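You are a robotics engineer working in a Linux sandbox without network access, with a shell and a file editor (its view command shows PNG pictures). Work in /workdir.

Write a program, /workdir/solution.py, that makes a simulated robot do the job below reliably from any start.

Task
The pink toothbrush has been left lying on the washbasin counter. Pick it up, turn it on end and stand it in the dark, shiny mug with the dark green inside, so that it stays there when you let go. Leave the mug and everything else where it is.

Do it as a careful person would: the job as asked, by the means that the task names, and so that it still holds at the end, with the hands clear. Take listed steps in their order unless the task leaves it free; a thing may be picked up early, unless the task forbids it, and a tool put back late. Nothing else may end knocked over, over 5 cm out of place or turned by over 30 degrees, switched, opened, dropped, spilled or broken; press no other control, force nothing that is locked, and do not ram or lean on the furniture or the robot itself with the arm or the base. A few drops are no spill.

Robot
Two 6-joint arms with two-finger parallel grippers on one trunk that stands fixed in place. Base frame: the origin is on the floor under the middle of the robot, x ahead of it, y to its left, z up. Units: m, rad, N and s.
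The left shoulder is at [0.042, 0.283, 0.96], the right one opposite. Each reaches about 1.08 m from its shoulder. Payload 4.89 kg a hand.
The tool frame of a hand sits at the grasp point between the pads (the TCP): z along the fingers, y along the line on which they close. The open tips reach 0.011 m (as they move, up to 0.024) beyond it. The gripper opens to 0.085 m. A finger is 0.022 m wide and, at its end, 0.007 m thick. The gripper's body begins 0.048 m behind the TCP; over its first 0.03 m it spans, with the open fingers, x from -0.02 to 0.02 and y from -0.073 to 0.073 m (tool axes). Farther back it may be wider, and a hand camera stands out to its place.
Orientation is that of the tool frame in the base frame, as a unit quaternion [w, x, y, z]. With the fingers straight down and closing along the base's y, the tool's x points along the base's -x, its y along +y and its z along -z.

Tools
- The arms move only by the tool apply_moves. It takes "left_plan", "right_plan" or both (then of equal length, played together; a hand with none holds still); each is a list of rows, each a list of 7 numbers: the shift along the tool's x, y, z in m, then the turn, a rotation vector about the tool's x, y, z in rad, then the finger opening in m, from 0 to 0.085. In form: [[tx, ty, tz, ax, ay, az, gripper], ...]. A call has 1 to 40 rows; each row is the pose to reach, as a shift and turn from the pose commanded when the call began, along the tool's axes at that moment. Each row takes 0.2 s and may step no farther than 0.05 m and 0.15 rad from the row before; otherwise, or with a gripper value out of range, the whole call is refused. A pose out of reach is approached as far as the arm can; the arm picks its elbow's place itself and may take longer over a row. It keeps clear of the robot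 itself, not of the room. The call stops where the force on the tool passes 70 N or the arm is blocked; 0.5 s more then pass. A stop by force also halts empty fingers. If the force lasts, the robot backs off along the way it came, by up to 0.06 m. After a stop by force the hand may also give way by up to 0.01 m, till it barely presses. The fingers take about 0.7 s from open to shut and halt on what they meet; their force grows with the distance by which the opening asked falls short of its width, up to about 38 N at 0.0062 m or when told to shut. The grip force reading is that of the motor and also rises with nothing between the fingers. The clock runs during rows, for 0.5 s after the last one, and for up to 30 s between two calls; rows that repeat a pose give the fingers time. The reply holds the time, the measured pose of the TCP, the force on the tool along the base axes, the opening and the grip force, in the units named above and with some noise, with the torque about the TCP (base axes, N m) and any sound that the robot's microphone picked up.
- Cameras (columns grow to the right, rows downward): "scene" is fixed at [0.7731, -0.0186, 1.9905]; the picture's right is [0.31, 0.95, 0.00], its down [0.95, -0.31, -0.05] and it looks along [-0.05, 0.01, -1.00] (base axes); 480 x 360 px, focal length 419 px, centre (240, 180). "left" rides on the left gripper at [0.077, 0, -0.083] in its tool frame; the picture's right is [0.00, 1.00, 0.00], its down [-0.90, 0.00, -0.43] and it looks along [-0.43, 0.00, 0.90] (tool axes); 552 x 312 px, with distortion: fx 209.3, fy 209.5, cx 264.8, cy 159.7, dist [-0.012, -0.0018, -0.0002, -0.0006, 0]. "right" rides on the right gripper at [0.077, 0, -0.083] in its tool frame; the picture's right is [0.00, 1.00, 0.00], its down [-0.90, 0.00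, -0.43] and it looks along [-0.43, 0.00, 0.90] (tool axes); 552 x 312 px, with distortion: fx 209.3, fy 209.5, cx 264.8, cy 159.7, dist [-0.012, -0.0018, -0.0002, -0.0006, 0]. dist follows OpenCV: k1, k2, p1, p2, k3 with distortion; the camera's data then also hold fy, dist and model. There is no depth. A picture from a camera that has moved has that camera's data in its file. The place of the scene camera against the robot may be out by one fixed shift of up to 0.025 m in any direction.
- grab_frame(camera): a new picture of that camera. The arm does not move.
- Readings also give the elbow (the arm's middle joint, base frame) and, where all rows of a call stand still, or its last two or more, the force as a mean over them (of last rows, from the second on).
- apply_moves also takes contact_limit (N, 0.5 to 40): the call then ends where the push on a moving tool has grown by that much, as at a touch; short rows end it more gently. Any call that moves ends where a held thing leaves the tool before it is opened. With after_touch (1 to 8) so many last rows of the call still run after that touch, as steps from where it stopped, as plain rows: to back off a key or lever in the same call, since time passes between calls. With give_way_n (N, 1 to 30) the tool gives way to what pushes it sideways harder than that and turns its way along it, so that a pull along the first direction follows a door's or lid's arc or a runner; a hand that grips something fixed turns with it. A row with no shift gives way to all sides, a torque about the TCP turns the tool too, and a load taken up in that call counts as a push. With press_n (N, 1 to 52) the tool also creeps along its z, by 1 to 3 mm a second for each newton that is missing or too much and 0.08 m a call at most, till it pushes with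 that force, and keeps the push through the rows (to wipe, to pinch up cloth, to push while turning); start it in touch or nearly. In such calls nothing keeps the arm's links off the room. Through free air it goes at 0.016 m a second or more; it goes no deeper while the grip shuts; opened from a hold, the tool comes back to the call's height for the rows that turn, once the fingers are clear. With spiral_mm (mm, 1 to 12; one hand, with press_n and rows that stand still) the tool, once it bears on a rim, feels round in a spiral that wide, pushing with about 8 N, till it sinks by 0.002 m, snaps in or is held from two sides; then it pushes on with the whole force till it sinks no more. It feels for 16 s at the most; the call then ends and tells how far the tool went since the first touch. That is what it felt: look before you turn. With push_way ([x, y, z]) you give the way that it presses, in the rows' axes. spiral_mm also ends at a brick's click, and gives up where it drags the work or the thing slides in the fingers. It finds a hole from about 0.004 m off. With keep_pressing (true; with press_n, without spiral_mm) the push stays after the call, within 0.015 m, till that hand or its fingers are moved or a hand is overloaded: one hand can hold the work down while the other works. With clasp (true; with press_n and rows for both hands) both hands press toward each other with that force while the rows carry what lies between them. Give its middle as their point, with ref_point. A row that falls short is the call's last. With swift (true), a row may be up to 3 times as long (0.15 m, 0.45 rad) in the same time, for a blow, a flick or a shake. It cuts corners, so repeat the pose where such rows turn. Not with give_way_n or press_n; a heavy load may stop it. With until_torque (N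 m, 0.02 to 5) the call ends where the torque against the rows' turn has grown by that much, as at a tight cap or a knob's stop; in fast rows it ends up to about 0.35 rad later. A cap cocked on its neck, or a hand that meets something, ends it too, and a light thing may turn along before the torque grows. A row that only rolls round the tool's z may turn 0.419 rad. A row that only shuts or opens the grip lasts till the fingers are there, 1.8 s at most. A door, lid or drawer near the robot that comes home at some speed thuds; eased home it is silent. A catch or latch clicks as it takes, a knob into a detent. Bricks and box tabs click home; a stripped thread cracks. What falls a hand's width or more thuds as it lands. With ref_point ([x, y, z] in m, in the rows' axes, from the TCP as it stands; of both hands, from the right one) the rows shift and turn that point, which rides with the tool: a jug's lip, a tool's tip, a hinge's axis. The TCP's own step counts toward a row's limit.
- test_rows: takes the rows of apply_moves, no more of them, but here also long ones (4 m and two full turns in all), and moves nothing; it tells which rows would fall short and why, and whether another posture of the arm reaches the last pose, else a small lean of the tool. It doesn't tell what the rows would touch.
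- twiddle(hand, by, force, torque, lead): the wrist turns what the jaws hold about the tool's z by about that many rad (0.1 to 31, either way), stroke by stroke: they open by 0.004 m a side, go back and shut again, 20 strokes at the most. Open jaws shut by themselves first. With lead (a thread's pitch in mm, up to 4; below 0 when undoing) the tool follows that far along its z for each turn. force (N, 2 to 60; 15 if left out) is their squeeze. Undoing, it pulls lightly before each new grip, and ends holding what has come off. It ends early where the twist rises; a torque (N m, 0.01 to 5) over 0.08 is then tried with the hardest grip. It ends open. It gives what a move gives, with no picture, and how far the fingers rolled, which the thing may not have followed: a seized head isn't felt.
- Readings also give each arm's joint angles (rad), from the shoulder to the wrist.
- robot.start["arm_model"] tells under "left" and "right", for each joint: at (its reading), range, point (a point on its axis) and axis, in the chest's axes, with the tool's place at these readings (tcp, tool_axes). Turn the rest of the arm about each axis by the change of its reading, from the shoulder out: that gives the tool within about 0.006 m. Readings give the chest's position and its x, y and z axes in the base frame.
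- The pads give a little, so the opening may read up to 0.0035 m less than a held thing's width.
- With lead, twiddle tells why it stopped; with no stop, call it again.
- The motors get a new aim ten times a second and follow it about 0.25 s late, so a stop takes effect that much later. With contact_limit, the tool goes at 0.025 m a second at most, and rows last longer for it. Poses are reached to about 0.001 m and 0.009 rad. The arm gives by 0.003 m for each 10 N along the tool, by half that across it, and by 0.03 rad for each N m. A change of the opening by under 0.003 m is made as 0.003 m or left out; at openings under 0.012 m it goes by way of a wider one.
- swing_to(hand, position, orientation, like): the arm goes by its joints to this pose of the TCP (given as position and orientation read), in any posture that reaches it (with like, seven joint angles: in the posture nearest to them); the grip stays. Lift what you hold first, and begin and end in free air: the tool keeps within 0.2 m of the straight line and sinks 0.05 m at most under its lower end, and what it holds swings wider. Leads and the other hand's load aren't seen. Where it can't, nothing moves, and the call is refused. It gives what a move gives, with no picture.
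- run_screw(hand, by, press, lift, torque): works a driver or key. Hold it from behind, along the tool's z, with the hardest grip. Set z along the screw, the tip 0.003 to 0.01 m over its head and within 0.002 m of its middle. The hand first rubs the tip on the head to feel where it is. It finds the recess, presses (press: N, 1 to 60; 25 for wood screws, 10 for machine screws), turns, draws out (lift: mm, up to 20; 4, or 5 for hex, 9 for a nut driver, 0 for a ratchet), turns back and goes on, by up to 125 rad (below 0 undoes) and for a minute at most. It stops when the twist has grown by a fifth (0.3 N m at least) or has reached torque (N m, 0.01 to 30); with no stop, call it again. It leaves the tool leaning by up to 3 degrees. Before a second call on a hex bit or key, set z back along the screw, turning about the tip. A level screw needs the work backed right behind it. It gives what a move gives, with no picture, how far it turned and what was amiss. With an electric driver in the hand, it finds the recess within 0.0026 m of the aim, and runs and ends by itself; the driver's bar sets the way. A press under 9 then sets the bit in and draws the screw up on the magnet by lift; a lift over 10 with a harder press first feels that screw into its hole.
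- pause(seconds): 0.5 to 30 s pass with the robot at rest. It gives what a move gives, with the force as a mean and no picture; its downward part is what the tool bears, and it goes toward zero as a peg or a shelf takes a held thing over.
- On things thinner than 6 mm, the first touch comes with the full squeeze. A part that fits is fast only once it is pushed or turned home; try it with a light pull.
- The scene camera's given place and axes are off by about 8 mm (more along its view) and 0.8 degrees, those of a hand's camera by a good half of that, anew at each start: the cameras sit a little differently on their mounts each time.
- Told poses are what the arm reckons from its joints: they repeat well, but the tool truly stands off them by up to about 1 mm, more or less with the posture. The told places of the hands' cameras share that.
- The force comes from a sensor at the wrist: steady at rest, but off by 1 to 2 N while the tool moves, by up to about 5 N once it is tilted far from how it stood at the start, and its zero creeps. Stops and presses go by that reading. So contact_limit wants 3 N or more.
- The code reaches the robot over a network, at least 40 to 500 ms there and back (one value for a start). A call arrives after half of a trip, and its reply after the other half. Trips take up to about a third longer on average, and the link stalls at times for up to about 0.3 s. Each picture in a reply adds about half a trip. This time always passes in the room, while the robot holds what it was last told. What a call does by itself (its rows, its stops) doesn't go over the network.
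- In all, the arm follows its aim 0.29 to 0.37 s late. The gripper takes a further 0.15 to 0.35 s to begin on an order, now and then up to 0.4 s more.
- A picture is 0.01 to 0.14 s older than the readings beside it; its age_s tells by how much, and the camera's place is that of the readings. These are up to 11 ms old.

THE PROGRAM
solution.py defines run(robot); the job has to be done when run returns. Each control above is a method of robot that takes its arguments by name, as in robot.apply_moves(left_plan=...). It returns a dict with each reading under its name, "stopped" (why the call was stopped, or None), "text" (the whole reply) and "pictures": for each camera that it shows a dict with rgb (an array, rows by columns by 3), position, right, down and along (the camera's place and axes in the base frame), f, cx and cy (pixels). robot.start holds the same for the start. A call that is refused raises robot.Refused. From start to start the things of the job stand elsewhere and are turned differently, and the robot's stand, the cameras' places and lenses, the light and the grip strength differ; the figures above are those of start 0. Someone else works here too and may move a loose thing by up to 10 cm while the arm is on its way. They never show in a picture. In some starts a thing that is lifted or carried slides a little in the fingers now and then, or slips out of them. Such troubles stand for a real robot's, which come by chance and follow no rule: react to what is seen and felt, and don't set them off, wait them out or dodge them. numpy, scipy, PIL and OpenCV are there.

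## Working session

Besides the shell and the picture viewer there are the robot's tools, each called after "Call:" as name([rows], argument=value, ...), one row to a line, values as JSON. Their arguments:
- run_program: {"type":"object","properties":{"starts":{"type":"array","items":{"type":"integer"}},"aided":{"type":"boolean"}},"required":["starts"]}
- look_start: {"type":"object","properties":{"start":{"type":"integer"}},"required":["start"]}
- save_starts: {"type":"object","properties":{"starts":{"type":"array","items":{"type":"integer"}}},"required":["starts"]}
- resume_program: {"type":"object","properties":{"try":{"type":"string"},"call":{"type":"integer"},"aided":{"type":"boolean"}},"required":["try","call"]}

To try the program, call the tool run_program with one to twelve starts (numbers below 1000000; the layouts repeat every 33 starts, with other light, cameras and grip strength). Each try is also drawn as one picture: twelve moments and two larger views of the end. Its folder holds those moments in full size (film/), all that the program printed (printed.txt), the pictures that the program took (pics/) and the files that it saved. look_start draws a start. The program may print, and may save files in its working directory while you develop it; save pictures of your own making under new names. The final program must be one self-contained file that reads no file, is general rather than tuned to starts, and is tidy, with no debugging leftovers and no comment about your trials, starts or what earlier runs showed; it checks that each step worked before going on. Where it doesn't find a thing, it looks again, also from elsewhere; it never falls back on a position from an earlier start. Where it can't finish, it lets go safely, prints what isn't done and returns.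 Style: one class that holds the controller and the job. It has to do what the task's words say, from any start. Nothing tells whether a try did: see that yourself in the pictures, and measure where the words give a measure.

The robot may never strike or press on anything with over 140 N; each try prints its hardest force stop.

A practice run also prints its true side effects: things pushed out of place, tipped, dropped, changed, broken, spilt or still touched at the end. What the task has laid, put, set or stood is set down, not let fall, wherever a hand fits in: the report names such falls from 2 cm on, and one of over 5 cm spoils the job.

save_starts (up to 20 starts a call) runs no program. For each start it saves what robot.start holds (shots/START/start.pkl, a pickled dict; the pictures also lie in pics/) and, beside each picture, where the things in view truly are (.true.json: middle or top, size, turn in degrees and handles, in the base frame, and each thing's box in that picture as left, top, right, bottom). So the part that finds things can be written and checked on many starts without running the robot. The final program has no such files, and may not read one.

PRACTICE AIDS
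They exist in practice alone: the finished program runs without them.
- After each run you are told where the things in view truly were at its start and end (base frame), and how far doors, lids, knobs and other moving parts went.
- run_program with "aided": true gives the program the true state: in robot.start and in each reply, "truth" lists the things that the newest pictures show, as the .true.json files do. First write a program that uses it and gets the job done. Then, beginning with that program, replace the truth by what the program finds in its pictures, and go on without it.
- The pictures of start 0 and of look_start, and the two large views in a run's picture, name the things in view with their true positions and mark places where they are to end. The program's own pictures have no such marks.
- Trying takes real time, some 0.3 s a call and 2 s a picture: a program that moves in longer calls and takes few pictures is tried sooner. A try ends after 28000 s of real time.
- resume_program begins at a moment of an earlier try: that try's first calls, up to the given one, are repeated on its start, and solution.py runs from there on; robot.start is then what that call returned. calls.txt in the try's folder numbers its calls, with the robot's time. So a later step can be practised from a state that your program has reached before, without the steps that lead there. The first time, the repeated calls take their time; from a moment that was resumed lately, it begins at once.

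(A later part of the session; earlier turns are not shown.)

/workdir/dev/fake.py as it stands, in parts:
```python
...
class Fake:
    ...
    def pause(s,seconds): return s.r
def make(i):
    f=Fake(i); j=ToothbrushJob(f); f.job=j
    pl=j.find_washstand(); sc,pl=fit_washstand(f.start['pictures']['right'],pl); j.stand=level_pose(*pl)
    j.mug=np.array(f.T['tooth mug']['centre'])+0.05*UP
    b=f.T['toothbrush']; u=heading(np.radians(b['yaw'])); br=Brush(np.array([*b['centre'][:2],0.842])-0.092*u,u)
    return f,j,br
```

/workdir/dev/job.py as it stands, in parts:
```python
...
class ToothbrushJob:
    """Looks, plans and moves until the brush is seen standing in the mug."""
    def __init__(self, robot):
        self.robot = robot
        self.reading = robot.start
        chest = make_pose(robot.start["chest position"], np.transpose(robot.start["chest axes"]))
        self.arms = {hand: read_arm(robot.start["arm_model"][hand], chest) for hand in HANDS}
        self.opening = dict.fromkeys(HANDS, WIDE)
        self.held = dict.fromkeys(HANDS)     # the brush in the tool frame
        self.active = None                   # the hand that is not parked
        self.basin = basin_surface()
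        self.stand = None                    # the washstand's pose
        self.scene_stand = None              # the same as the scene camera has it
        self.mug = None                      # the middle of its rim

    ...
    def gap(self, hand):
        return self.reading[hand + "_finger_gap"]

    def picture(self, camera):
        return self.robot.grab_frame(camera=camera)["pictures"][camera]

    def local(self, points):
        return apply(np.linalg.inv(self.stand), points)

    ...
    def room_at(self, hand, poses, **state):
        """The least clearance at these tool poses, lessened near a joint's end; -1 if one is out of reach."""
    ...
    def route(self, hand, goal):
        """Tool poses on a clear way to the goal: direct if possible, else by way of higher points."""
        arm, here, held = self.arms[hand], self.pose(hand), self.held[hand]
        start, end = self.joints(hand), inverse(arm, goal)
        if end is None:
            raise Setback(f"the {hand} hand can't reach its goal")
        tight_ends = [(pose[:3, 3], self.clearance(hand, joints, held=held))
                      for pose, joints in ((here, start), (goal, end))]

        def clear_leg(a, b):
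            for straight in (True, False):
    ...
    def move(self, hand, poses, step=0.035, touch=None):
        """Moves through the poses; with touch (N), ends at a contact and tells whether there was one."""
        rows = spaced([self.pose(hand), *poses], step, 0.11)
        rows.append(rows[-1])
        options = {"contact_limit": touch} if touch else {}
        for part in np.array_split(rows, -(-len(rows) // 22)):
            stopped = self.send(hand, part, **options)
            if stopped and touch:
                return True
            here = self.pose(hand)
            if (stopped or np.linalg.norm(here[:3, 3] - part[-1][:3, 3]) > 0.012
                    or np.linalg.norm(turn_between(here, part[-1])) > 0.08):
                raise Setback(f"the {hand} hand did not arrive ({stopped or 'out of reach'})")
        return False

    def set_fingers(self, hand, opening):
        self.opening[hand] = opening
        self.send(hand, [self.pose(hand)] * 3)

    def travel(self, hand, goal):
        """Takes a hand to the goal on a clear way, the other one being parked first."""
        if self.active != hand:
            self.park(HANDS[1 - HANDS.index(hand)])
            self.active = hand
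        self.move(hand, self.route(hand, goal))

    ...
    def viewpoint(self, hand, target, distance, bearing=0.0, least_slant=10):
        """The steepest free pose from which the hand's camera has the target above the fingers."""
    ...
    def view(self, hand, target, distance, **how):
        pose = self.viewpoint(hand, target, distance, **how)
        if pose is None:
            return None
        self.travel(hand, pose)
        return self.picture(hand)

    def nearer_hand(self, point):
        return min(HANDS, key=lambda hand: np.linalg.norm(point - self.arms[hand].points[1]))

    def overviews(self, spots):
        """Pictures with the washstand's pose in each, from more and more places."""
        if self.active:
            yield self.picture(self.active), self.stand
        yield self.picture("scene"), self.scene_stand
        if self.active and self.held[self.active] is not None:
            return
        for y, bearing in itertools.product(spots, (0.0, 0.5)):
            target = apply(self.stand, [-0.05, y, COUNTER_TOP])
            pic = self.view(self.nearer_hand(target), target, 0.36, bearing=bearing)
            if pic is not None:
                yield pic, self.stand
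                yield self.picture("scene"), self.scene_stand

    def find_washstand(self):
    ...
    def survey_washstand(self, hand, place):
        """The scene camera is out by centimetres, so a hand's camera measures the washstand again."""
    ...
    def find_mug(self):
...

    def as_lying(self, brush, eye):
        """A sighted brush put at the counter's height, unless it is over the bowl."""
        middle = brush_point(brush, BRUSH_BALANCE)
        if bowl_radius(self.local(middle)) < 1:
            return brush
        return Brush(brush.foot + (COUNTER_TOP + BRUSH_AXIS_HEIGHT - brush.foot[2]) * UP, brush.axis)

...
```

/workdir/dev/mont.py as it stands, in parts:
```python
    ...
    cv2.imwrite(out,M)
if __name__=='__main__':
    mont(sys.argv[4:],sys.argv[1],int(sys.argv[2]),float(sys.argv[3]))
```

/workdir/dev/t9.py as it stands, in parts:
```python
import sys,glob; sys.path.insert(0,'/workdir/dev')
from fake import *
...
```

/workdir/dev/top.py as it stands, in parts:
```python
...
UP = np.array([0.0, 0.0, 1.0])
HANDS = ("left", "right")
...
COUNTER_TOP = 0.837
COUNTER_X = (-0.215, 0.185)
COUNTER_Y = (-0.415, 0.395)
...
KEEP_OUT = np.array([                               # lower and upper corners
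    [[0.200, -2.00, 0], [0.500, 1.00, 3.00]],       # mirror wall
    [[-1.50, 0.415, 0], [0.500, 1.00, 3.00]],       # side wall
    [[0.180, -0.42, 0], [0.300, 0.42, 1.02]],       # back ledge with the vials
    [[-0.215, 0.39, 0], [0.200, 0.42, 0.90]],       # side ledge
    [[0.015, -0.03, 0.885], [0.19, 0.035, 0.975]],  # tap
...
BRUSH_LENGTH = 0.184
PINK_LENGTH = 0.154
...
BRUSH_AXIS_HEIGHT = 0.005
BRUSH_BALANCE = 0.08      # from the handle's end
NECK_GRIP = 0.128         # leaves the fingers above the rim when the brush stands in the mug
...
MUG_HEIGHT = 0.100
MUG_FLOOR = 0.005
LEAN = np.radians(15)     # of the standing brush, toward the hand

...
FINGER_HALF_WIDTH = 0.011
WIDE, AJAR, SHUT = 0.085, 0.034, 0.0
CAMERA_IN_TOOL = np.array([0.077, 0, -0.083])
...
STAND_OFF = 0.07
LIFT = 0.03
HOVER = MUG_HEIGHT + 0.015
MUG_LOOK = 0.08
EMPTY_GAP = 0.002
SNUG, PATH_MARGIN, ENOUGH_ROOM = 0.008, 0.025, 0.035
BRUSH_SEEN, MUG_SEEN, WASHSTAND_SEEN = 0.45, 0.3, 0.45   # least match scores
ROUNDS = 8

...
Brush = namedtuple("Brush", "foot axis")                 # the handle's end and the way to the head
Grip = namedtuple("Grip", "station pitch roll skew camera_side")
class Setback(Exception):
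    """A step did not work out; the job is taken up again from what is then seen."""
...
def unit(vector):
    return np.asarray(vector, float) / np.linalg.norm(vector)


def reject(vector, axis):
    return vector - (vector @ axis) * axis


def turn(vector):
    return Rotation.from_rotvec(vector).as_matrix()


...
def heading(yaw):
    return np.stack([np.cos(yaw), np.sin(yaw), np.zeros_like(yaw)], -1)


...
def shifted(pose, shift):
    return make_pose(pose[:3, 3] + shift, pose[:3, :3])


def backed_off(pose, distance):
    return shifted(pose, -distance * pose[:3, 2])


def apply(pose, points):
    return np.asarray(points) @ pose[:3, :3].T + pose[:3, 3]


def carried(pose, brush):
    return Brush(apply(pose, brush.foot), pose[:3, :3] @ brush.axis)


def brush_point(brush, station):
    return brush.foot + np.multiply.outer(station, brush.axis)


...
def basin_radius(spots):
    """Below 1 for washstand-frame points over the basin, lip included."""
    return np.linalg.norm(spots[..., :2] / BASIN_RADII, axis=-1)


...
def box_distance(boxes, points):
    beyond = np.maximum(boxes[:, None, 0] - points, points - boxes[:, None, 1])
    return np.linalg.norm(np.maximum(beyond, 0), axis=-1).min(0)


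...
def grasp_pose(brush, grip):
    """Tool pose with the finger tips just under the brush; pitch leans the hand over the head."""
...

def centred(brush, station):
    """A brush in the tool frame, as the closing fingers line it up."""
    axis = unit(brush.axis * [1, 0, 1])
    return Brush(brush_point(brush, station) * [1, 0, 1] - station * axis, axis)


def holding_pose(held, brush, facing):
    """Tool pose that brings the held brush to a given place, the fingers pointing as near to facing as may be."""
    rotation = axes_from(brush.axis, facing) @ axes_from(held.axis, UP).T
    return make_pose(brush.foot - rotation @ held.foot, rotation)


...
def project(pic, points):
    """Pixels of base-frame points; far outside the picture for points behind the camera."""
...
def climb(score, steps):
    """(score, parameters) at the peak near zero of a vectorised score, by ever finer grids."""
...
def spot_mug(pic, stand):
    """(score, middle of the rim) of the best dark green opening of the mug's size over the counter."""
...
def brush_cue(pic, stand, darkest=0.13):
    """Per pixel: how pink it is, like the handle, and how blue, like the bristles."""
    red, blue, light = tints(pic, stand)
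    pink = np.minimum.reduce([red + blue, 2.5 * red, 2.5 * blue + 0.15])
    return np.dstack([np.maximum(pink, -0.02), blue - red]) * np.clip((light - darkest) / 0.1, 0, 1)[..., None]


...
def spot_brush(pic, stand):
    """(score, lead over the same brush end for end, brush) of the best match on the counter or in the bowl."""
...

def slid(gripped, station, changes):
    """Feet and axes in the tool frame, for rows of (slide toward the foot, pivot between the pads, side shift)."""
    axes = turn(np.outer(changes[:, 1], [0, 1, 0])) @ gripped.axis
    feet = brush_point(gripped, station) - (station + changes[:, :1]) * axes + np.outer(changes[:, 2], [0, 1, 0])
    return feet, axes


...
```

View /tmp/m.png

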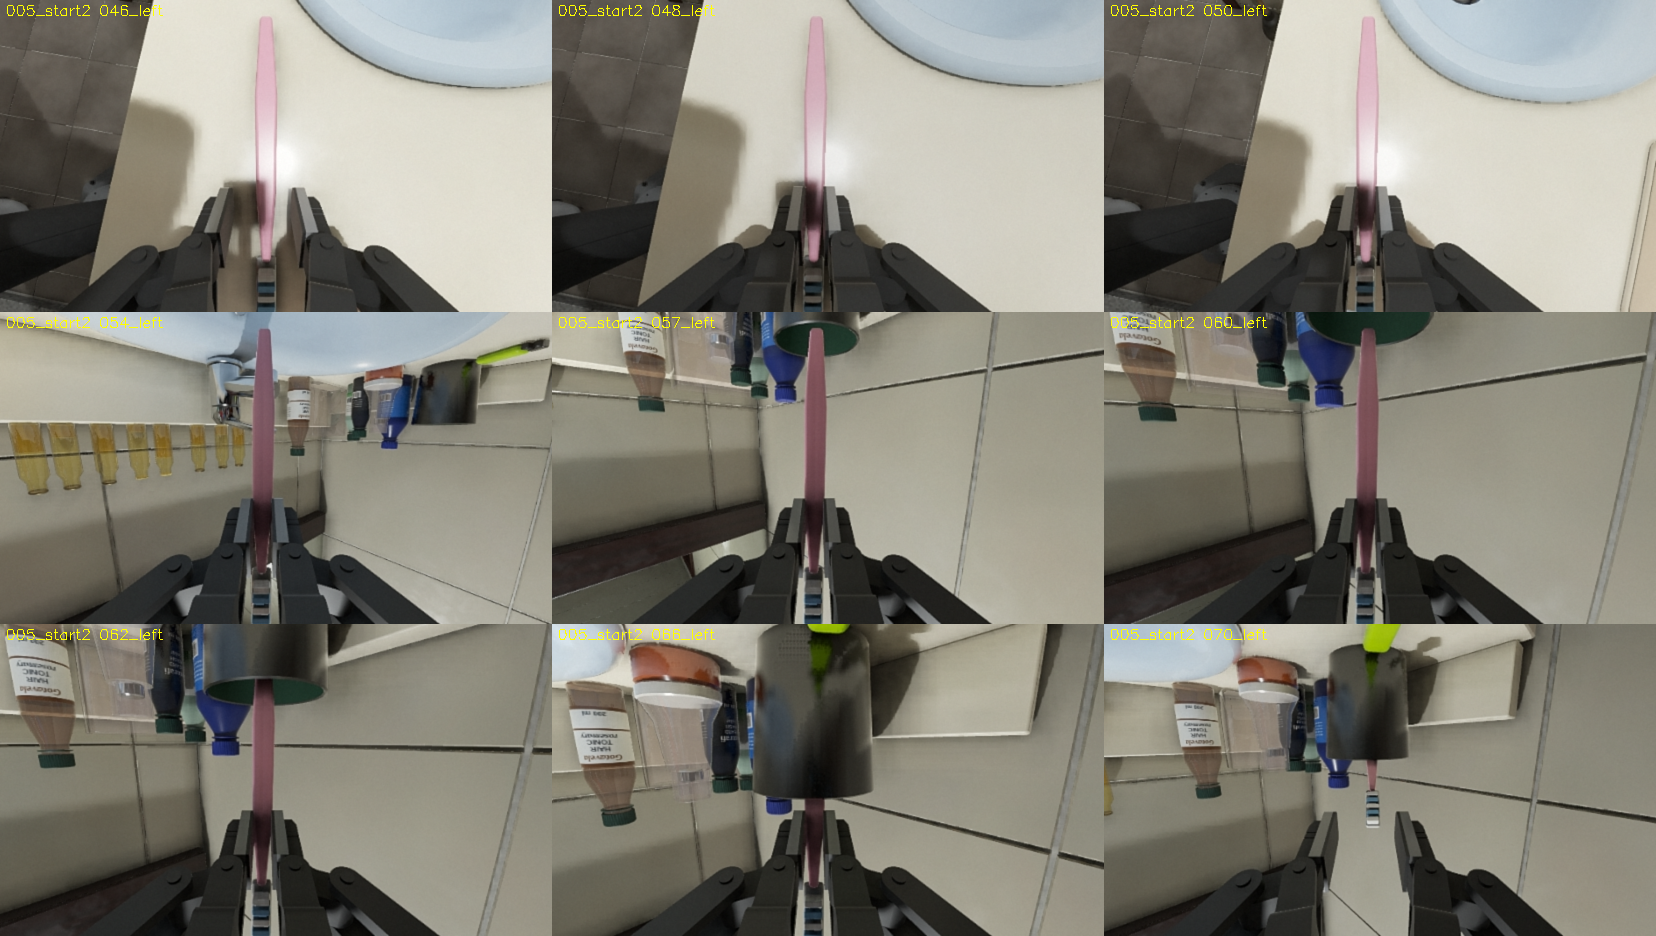

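```bash
cd /workdir && python3 - <<'E'
p='dev/top.py'; s=open(p).read()
s=s[:s.index('\n\ndef slid(')]
s+='''

def pink_rows(pic, stand):
    """First and last row of the pink streak that a held brush makes up the middle of its hand's picture."""
    pink = cv2.blur(brush_cue(pic, stand, darkest=0.04)[..., 0], (5, 1))
    streak = np.tanh((pink - np.maximum(np.roll(pink, 24, 1), np.roll(pink, -24, 1))) / 0.1)
    streak = streak[:, int(pic["cx"]) - 14:int(pic["cx"]) + 15]
    total = np.cumsum(np.pad(streak[:, streak.sum(0).argmax()] - 0.35, (1, 0)))
    last = (total - np.minimum.accumulate(total)).argmax()
    return np.array([total[:last + 1].argmin(), last], float)


def end_rows(pic, tool, feet, axes):
    """The rows in which held brushes would begin and stop being pink."""
    ends = apply(tool, np.stack([feet, feet + PINK_LENGTH * axes], -2))
    return np.clip(project(pic, ends)[..., 1], 0, len(pic["rgb"]))


def refit_held(pic, tool, held, rows):
    """The held brush, slid along itself and pivoted between the pads until its ends show in these rows."""
    def moved(changes):
        pivots = turn(np.outer(changes[:, 1], [0, 1, 0]))
        axes = pivots @ held.axis
        return PINCH + pivots @ (held.foot - PINCH) + changes[:, :1] * axes, axes

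    _, change = climb(lambda changes: -abs(end_rows(pic, tool, *moved(changes)) - rows).sum(1)
                      - abs(changes) @ [200, 30], [0.015, 0.3])
    feet, axes = moved(change[None])
    return Brush(feet[0], axes[0])
'''
s=s.replace("WIDE, AJAR, SHUT","PINCH = np.array([0, 0, 0.018])     # where the pads hold the brush\nWIDE, AJAR, SHUT")
s=s.replace("MUG_FLOOR = 0.005","MUG_FLOOR = 0.008").replace("LEAN = np.radians(15) ","LEAN = np.radians(17) ")
s=s.replace("HOVER = MUG_HEIGHT + 0.015\nMUG_LOOK = 0.08\n","HOVER = MUG_HEIGHT + 0.03\n").replace("ROUNDS = 8","ROUNDS = 14")
s=s.replace('''def centred(brush, station):
    """A brush in the tool frame, as the closing fingers line it up."""
    axis = unit(brush.axis * [1, 0, 1])
    return Brush(brush_point(brush, station) * [1, 0, 1] - station * axis, axis)
''','''def as_held(tool, brush):
    """A brush in the tool frame, as the closing fingers line it up."""
    brush = carried(np.linalg.inv(tool), brush)
    return Brush(brush.foot * [1, 0, 1], unit(brush.axis * [1, 0, 1]))
''')
open(p,'w').write(s)

p='dev/job.py'; s=open(p).read()
s=s.replace('''        self.held = dict.fromkeys(HANDS)     # the brush in the tool frame
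        self.active = None                   # the hand that is not parked
''','''        self.active = None                   # the hand that is not parked
        self.held = None                     # the brush in that hand's tool frame
        self.row_bias = None                 # of that hand's camera, on the held brush's ends
''')
s=s.replace("self.held[hand]","self.held").replace("self.held[self.active]","self.held")
s=s.replace('''        if self.held is not None and self.opening[hand] == SHUT and self.gap(hand) < EMPTY_GAP:
''','''        if self.held is not None and self.gap(hand) < EMPTY_GAP:
''')
s=s.replace("            if stopped and touch:\n","            if stopped and touch and \"force\" in stopped:\n")
head=s[:s.index("    def as_lying(self")]
tail='''    def lies_flat(self, brush):
        return basin_radius(self.local(brush_point(brush, np.linspace(0.02, PINK_LENGTH, 8)))).min() > 1

    def on_counter(self, brush):
        return Brush(brush.foot + (COUNTER_TOP + BRUSH_AXIS_HEIGHT - brush.foot[2]) * UP, brush.axis)

    def find_brush(self):
        for pic, stand in self.overviews((-0.3, 0, 0.28)):
            score, lead, brush = spot_brush(pic, stand)
            dbg('brush', score, lead, brush)
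            if score > BRUSH_SEEN:
                brush = carried(self.stand @ np.linalg.inv(stand), brush)
                return self.on_counter(brush) if self.lies_flat(brush) else self.measure_brush(brush)
        raise Setback("the brush is not to be seen")

    def measure_brush(self, brush):
        middle = brush_point(brush, BRUSH_BALANCE)
        for bearing in (0.7, -0.7):
            self.view(self.nearer_hand(middle), middle, 0.25, bearing=bearing, least_slant=25)
        raise SystemExit("in the basin")

    def follow_grip(self, hand):
        """Notes how the brush has slid or pivoted in the fingers; False if it doesn't show between them."""
        pic, tool = self.picture(hand), self.pose(hand)
        rows, expected = pink_rows(pic, self.stand), end_rows(pic, tool, *self.held)
        if rows[1] - rows[0] < 30:
            return False
        if self.row_bias is None:
            self.row_bias = np.clip(rows - expected, -14, 14)
        in_view = (rows > 0) & (rows < len(pic["rgb"]))
        dbg('rows', rows, expected, self.row_bias)
        rows -= in_view * self.row_bias
        if abs(rows - expected)[0 if in_view[0] else 1] > 4:
            self.held = refit_held(pic, tool, self.held, rows)
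            dbg('REFIT', self.held)
        return True

    def stands_in_mug(self, hand):
        for bearing in (0.7, -0.5, 0):
            self.view(hand, self.mug, 0.22, bearing=bearing, least_slant=30)
        self.picture("scene")
        return True

    # ------------------------------------------------------------ planning

    def grasp_room(self, hand, pose):
        poses = [pose, backed_off(pose, STAND_OFF / 2), backed_off(pose, STAND_OFF), shifted(pose, LIFT * UP)]
        return self.room_at(hand, poses, opening=AJAR, touching=True)

    def mug_pose(self, held, way, height):
        """Tool pose with the leaning brush's end just past the mug's middle, at a height over the counter."""
        foot = self.mug + 0.006 * way + (height - MUG_HEIGHT) * UP
        return holding_pose(held, Brush(foot, np.cos(LEAN) * UP - np.sin(LEAN) * way), way)

    def way_to_mug(self, hand, held):
        """The level direction of the roomiest approach to the mug; None if the brush can't go in, held so."""
        ahead = unit(reject(self.mug - self.arms[hand].points[1], UP))
        options = []
        for bearing in np.radians(range(-60, 61, 10)):
            way = turn(bearing * UP) @ ahead
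            down = self.mug_pose(held, way, MUG_FLOOR + 0.006)
            rooms = [self.room_at(hand, [pose], opening=AJAR)
                     for pose in (down, backed_off(down, STAND_OFF), self.mug_pose(held, way, HOVER))]
            if min(rooms) > 0.002:
                options.append((sum(rooms) - 0.005 * abs(bearing), way))
        return max(options, key=lambda option: option[0])[1] if options else None

    def neck_grips(self, hand, brush):
        """Grips with which this hand can go on to stand the brush in the mug, the best first."""
        options = []
        for pitch, skew in itertools.product((35, 40, 30, 25), (0, 6, -6)):
            grip = Grip(NECK_GRIP, np.radians(pitch), 0.0, np.radians(skew), 1)
            room = self.grasp_room(hand, grasp_pose(brush, grip))
            if room > SNUG:
                options.append((room - 2e-4 * abs(pitch - 36) - 1e-3 * abs(skew), grip))
        for _, grip in sorted(options, key=lambda option: -option[0]):
            if self.way_to_mug(hand, as_held(grasp_pose(brush, grip), brush)) is not None:
                yield grip

    def good_places(self, brush):
        """Places on the bare counter where the brush is easy to take by the neck, the least turned first."""
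        placer, grip = self.nearer_hand(self.mug), Grip(NECK_GRIP, np.radians(36), 0.0, 0.0, 1)
        places = []
        for x, y, yaw in itertools.product((-0.12, -0.08, -0.03), (-0.33, -0.3, -0.27), np.radians(range(0, 360, 20))):
            middle = np.array([x, y, COUNTER_TOP + BRUSH_AXIS_HEIGHT])
            place = Brush(middle - heading(yaw) * BRUSH_LENGTH / 2, heading(yaw))
            body = brush_point(place, np.linspace(0, BRUSH_LENGTH, 7))
            if (basin_radius(body).min() > 1.1 and box_distance(KEEP_OUT, body).min() > 0.025
                    and (body[:, :2] > [COUNTER_X[0] + 0.015, COUNTER_Y[0] + 0.015]).all()):
                place = carried(self.stand, place)
                places.append((self.grasp_room(placer, grasp_pose(place, grip)), place))
        least = max(room for room, _ in places) - 0.005
        return sorted((place for room, place in places if room > least), key=lambda place: -brush.axis @ place.axis)

    def laying_pose(self, hand, held, places):
        """The tool pose that lays the held brush at the first place within the hand's reach, or None."""
        poses = (holding_pose(held, place, -UP) for place in places)
        return next((pose for pose in poses
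                     if self.grasp_room(hand, shifted(pose, 0.004 * UP)) > SNUG), None)

    def choose_grip(self, brush):
        """(hand, grip): by the neck with the hand nearer the mug, else any way to lay the brush better."""
        placer = self.nearer_hand(self.mug)
        for grip in self.neck_grips(placer, brush) if self.lies_flat(brush) else ():
            return placer, grip
        options = []
        for hand, station, pitch, roll, side in itertools.product(
                HANDS, (0.05, 0.08, 0.11), (0, 15, -15, 30, -30), (0, 10, -10, 20, -20), (1, -1)):
            grip = Grip(station, np.radians(pitch), np.radians(roll), 0.0, side)
            room = self.grasp_room(hand, grasp_pose(brush, grip))
            awkward = 0.1 * abs(station - BRUSH_BALANCE) + 1e-4 * abs(pitch) + 5e-4 * abs(roll) - 0.002 * side
            if room > -0.003:
                options.append((min(room, 0.018) - awkward, hand, grip))
        places = self.good_places(brush)
        for _, hand, grip in sorted(options, key=lambda option: -option[0]):
            if self.laying_pose(hand, as_held(grasp_pose(brush, grip), brush), places) is not None:
                return hand, grip
        raise Setback("there is no room to take hold of the brush")

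    # ------------------------------------------------------------ steps

    def pick_up(self, brush):
        hand, grip = self.choose_grip(brush)
        dbg('grip', hand, grip)
        self.opening[hand] = AJAR
        self.travel(hand, backed_off(grasp_pose(brush, grip), STAND_OFF))
        score, lead, seen = spot_brush(self.picture(hand), self.stand)
        dbg('close', score, lead, seen)
        seen = self.on_counter(seen)
        grasp = grasp_pose(seen, grip)
        if (score < BRUSH_SEEN or np.linalg.norm(seen.foot - brush.foot) > 0.035
                or seen.axis @ brush.axis < np.cos(0.15) or self.grasp_room(hand, grasp) < -0.005):
            raise Setback("the brush is not where it was seen")
        self.move(hand, [backed_off(grasp, STAND_OFF / 2), backed_off(grasp, 0.022)], step=0.02)
        self.move(hand, [shifted(grasp, 0.005 * UP)], step=0.005, touch=4)
        if self.move(hand, [shifted(grasp, -0.008 * UP)], step=0.002, touch=4):
            rise = self.pose(hand)[2, 3] - grasp[2, 3]
            dbg('touch at', rise)
            if rise > 0.005:
                raise Setback("something is in the fingers' way")
            grasp = shifted(grasp, (rise + 0.002) * UP)
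        self.move(hand, [grasp])
        self.set_fingers(hand, SHUT)
        self.held, self.row_bias = as_held(grasp_pose(seen, grip), seen), None
        if not (EMPTY_GAP < self.gap(hand) < 0.019 and self.follow_grip(hand)):
            self.held = None
            raise Setback("the fingers did not close on the brush")
        self.move(hand, [shifted(grasp, LIFT * UP)], step=0.015)
        self.follow_grip(hand)

    def let_go(self, hand):
        self.held = None
        self.set_fingers(hand, AJAR)
        self.move(hand, [backed_off(self.pose(hand), STAND_OFF)], step=0.02)

    def lay_down(self, hand):
        places = self.good_places(carried(self.pose(hand), self.held))
        for height in (LIFT, 0.015):
            down = self.laying_pose(hand, self.held, places)
            if down is None:
                raise Setback("there is no place to lay the brush")
            self.travel(hand, shifted(down, height * UP))
            self.follow_grip(hand)
        if not self.move(hand, [shifted(down, -0.012 * UP)], step=0.002, touch=4):
            raise Setback("the brush did not meet the counter")
        self.let_go(hand)

    def check_mug(self, hand):
        """Measures the mug again with the hand's camera."""
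        score, rim = spot_mug(self.picture(hand), self.stand)
        dbg('mug look', score, rim)
        expected, self.mug = self.mug, rim if score > MUG_SEEN else self.mug
        return score > MUG_SEEN and np.linalg.norm(rim - expected)

    def put_in_mug(self, hand, way):
        hover = self.mug_pose(self.held, way, HOVER)
        if np.linalg.norm(self.pose(hand)[:2, 3] - hover[:2, 3]) > 0.2:
            over_basin = apply(self.stand, [-0.04, -0.06, COUNTER_TOP + 0.045])
            self.travel(hand, shifted(hover, over_basin - apply(hover, self.held.foot)))
            self.follow_grip(hand)
        self.travel(hand, self.mug_pose(self.held, way, HOVER))
        self.follow_grip(hand)
        self.check_mug(hand)
        self.move(hand, [self.mug_pose(self.held, way, HOVER - 0.015)], step=0.02)
        if self.move(hand, [self.mug_pose(self.held, way, MUG_HEIGHT - 0.03)], step=0.005, touch=4):
            raise Setback("the brush has met something above the mug's floor")
        self.check_mug(hand)
        if not self.move(hand, [self.mug_pose(self.held, way, MUG_FLOOR + 0.012)], step=0.005, touch=4):
            self.move(hand, [self.mug_pose(self.held, way, MUG_FLOOR - 0.006)], step=0.0015, touch=3)
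        dbg('foot at', apply(self.pose(hand), self.held.foot) - COUNTER_TOP * UP)
        self.picture(hand)
        self.let_go(hand)
        self.picture(hand)

    def withdraw(self):
        """After a setback: opens empty fingers and lifts the hand out of any tight spot."""
        hand = self.active
        if hand is None:
            return
        self.reading = self.robot.pause(seconds=0.5)
        if self.gap(hand) < EMPTY_GAP:
            self.held = None
        if self.held is None:
            self.set_fingers(hand, AJAR)
        here = self.pose(hand)
        for rise in np.arange(0, 0.17, 0.02):
            free = shifted(here, rise * UP) if self.held is not None else backed_off(here, rise)
            if self.room_at(hand, [free], held=self.held) > 0.02:
                self.move(hand, [free], step=0.02)
                return

    def attempt(self):
        """Takes the job a stage further; True when the brush is seen standing in the mug."""
        self.find_mug()
        if self.held is None:
            self.pick_up(self.find_brush())
        hand = self.active
        way = self.way_to_mug(hand, self.held)
        if way is None:
            self.lay_down(hand)
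            return False
        self.put_in_mug(hand, way)
        return self.stands_in_mug(hand)

    def run(self):
        place = self.find_washstand()
        self.find_mug()
        self.survey_washstand(self.nearer_hand(self.mug), place)
        for _ in range(ROUNDS):
            try:
                if self.attempt():
                    return
            except (Setback, self.robot.Refused) as setback:
                print(f"Looking again: {setback}.")
                dbg('SETBACK', setback)
                self.withdraw()


def run(robot):
    ToothbrushJob(robot).run()
'''
open(p,'w').write(head+tail)
E
cat > dev/build.sh <<'E'
cd /workdir
( cat dev/top.py dev/job.py; cat <<'F'


def dbg(*a):
    with np.printoptions(precision=4, suppress=True, linewidth=250), open("log.txt", "a") as f:
        print(*[round(float(x), 4) if isinstance(x, (float, np.floating)) else x for x in a], file=f)
F
[ -n "$1" ] && cat "$1"
) > solution.py
python3 -c "import solution"
E
bash dev/build.sh
cat > dev/t7.py <<'E'
import sys; sys.path.insert(0,'/workdir/dev')
from fake import *
S.dbg=lambda *a:None
def pick(j,br):
    h,g=j.choose_grip(br); G=grasp_pose(br,g)
    o=' | %s st %.3f p%.0f r%.0f s%.0f side %d room %.3f'%(h,g.station,np.degrees(g.pitch),np.degrees(g.roll),np.degrees(g.skew),g.camera_side,j.grasp_room(h,G))
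    j.opening[h]=AJAR; j.travel(h,backed_off(G,STAND_OFF)); j.move(h,[G]); j.held=as_held(G,br); j.opening[h]=0; j.move(h,[shifted(G,LIFT*UP)])
    return h,o
def play(j,br):
    out=''
    try:
        for k in range(3):
            h,o=pick(j,br); out+=o
            way=j.way_to_mug(h,j.held)
            if way is not None: break
            down=j.laying_pose(h,j.held,j.good_places(br)); j.travel(h,shifted(down,LIFT*UP)); j.move(h,[down]); br=carried(down,j.held); j.let_go(h)
        j.follow_grip=j.check_mug=lambda *a:True
        out+=' way %.0f room %.3f'%(np.degrees(np.arctan2(way[1],way[0])),j.room_at(h,[j.mug_pose(j.held,way,MUG_FLOOR)],opening=AJAR))
        j.put_in_mug(h,way)
    except Setback as e: out+=' FAIL %s'%e
    return out
if __name__=='__main__':
  for i in range(33):
    f,j,br=make(i); t=time.time()
    P=j.nearer_hand(j.mug); j.travel(P,j.viewpoint(P,apply(j.stand,[-0.05,-0.05,COUNTER_TOP]),0.38))
    print(i,play(j,br),'rows',f.rows,'%.1fs'%(time.time()-t))
E
python3 dev/t7.py
```

```text
0  | left st 0.080 p0 r0 s0 side 1 room 0.024 | left st 0.128 p35 r0 s0 side 1 room 0.024 way -5 room 0.011 rows 175 2.1s
1  | left st 0.080 p0 r0 s0 side 1 room 0.024 | left st 0.128 p35 r0 s0 side 1 room 0.024 way -6 room 0.011 rows 164 1.6s
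2  | left st 0.080 p0 r0 s0 side 1 room 0.024 | left st 0.128 p30 r0 s0 side 1 room 0.025 way -3 room 0.010 rows 168 1.5s
3  | left st 0.080 p0 r0 s0 side 1 room 0.024 | left st 0.128 p30 r0 s0 side 1 room 0.025 way -3 room 0.010 rows 161 1.7s
4  | left st 0.080 p0 r0 s0 side 1 room 0.024 | left st 0.128 p35 r0 s0 side 1 room 0.024 way -5 room 0.011 rows 166 1.6s
5  | left st 0.128 p35 r0 s6 side 1 room 0.024 way -3 room 0.011 rows 155 0.6s
6  | left st 0.128 p25 r0 s0 side 1 room 0.025 way -3 room 0.010 rows 131 0.7s
7  | left st 0.128 p25 r0 s-6 side 1 room 0.023 way -2 room 0.009 rows 138 0.6s
8  | right st 0.110 p0 r-10 s0 side 1 room 0.011 | left st 0.128 p35 r0 s0 side 1 room 0.024 way -9 room 0.011 rows 224 1.5s
9  | left st 0.128 p35 r0 s0 side 1 room 0.024 way -3 room 0.011 rows 140 0.6s
10  | left st 0.080 p0 r0 s0 side 1 room 0.024 | left st 0.128 p30 r0 s0 side 1 room 0.025 way -2 room 0.010 rows 163 1.8s
11  | right st 0.128 p30 r0 s0 side 1 room 0.021 way -27 room 0.010 rows 138 0.6s
12  | left st 0.080 p0 r0 s0 side 1 room 0.024 | left st 0.128 p30 r0 s0 side 1 room 0.025 way -1 room 0.010 rows 166 2.0s
13  | left st 0.080 p0 r0 s0 side 1 room 0.022 | left st 0.128 p30 r0 s0 side 1 room 0.025 way -3 room 0.010 rows 166 1.7s
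14  | left st 0.128 p35 r0 s0 side 1 room 0.024 way -2 room 0.011 rows 131 0.7s
15  | left st 0.080 p0 r0 s0 side 1 room 0.024 | left st 0.128 p35 r0 s0 side 1 room 0.024 way 2 room 0.011 rows 180 2.2s
16  | left st 0.128 p35 r0 s-6 side 1 room 0.018 way 3 room 0.011 rows 149 0.5s
17  | left st 0.080 p0 r0 s0 side 1 room 0.024 | left st 0.128 p30 r0 s0 side 1 room 0.025 way -2 room 0.010 rows 165 1.8s
18  | left st 0.128 p25 r0 s6 side 1 room 0.025 way -2 room 0.009 rows 128 0.7s
19  | left st 0.128 p35 r0 s-6 side 1 room 0.012 way -3 room 0.011 rows 150 0.6s
20  | left st 0.128 p35 r0 s0 side 1 room 0.024 way -2 room 0.011 rows 146 0.9s
21  | left st 0.128 p30 r0 s6 side 1 room 0.025 way -7 room 0.010 rows 132 0.7s
22  | right st 0.080 p0 r0 s0 side 1 room 0.024 | left st 0.128 p35 r0 s0 side 1 room 0.024 way -6 room 0.011 rows 245 1.6s
23  | left st 0.128 p35 r0 s0 side 1 room 0.024 way -3 room 0.011 rows 141 0.6s
24  | left st 0.128 p35 r0 s0 side 1 room 0.024 way -5 room 0.011 rows 137 0.6s
25  | left st 0.128 p35 r0 s0 side 1 room 0.024 way -5 room 0.011 rows 148 0.6s
26  | left st 0.080 p0 r0 s0 side 1 room 0.024 | left st 0.128 p30 r0 s0 side 1 room 0.025 way -3 room 0.010 rows 161 1.8s
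27  | left st 0.128 p35 r0 s6 side 1 room 0.024 way -5 room 0.011 rows 154 0.6s
28  | left st 0.128 p35 r0 s0 side 1 room 0.024 way -7 room 0.011 rows 138 0.6s
29  | left st 0.080 p0 r0 s0 side 1 room 0.024 | left st 0.128 p35 r0 s0 side 1 room 0.024 way -5 room 0.011 rows 167 1.6s
30  | left st 0.128 p35 r0 s0 side 1 room 0.024 way -5 room 0.011 rows 144 0.6s
31  | left st 0.080 p0 r0 s0 side 1 room 0.024 | left st 0.128 p35 r0 s0 side 1 room 0.024 way -6 room 0.011 rows 169 1.7s
32  | right st 0.080 p0 r0 s0 side 1 room 0.024 | left st 0.128 p35 r0 s0 side 1 room 0.024 way -5 room 0.011 rows 273 1.6s
```

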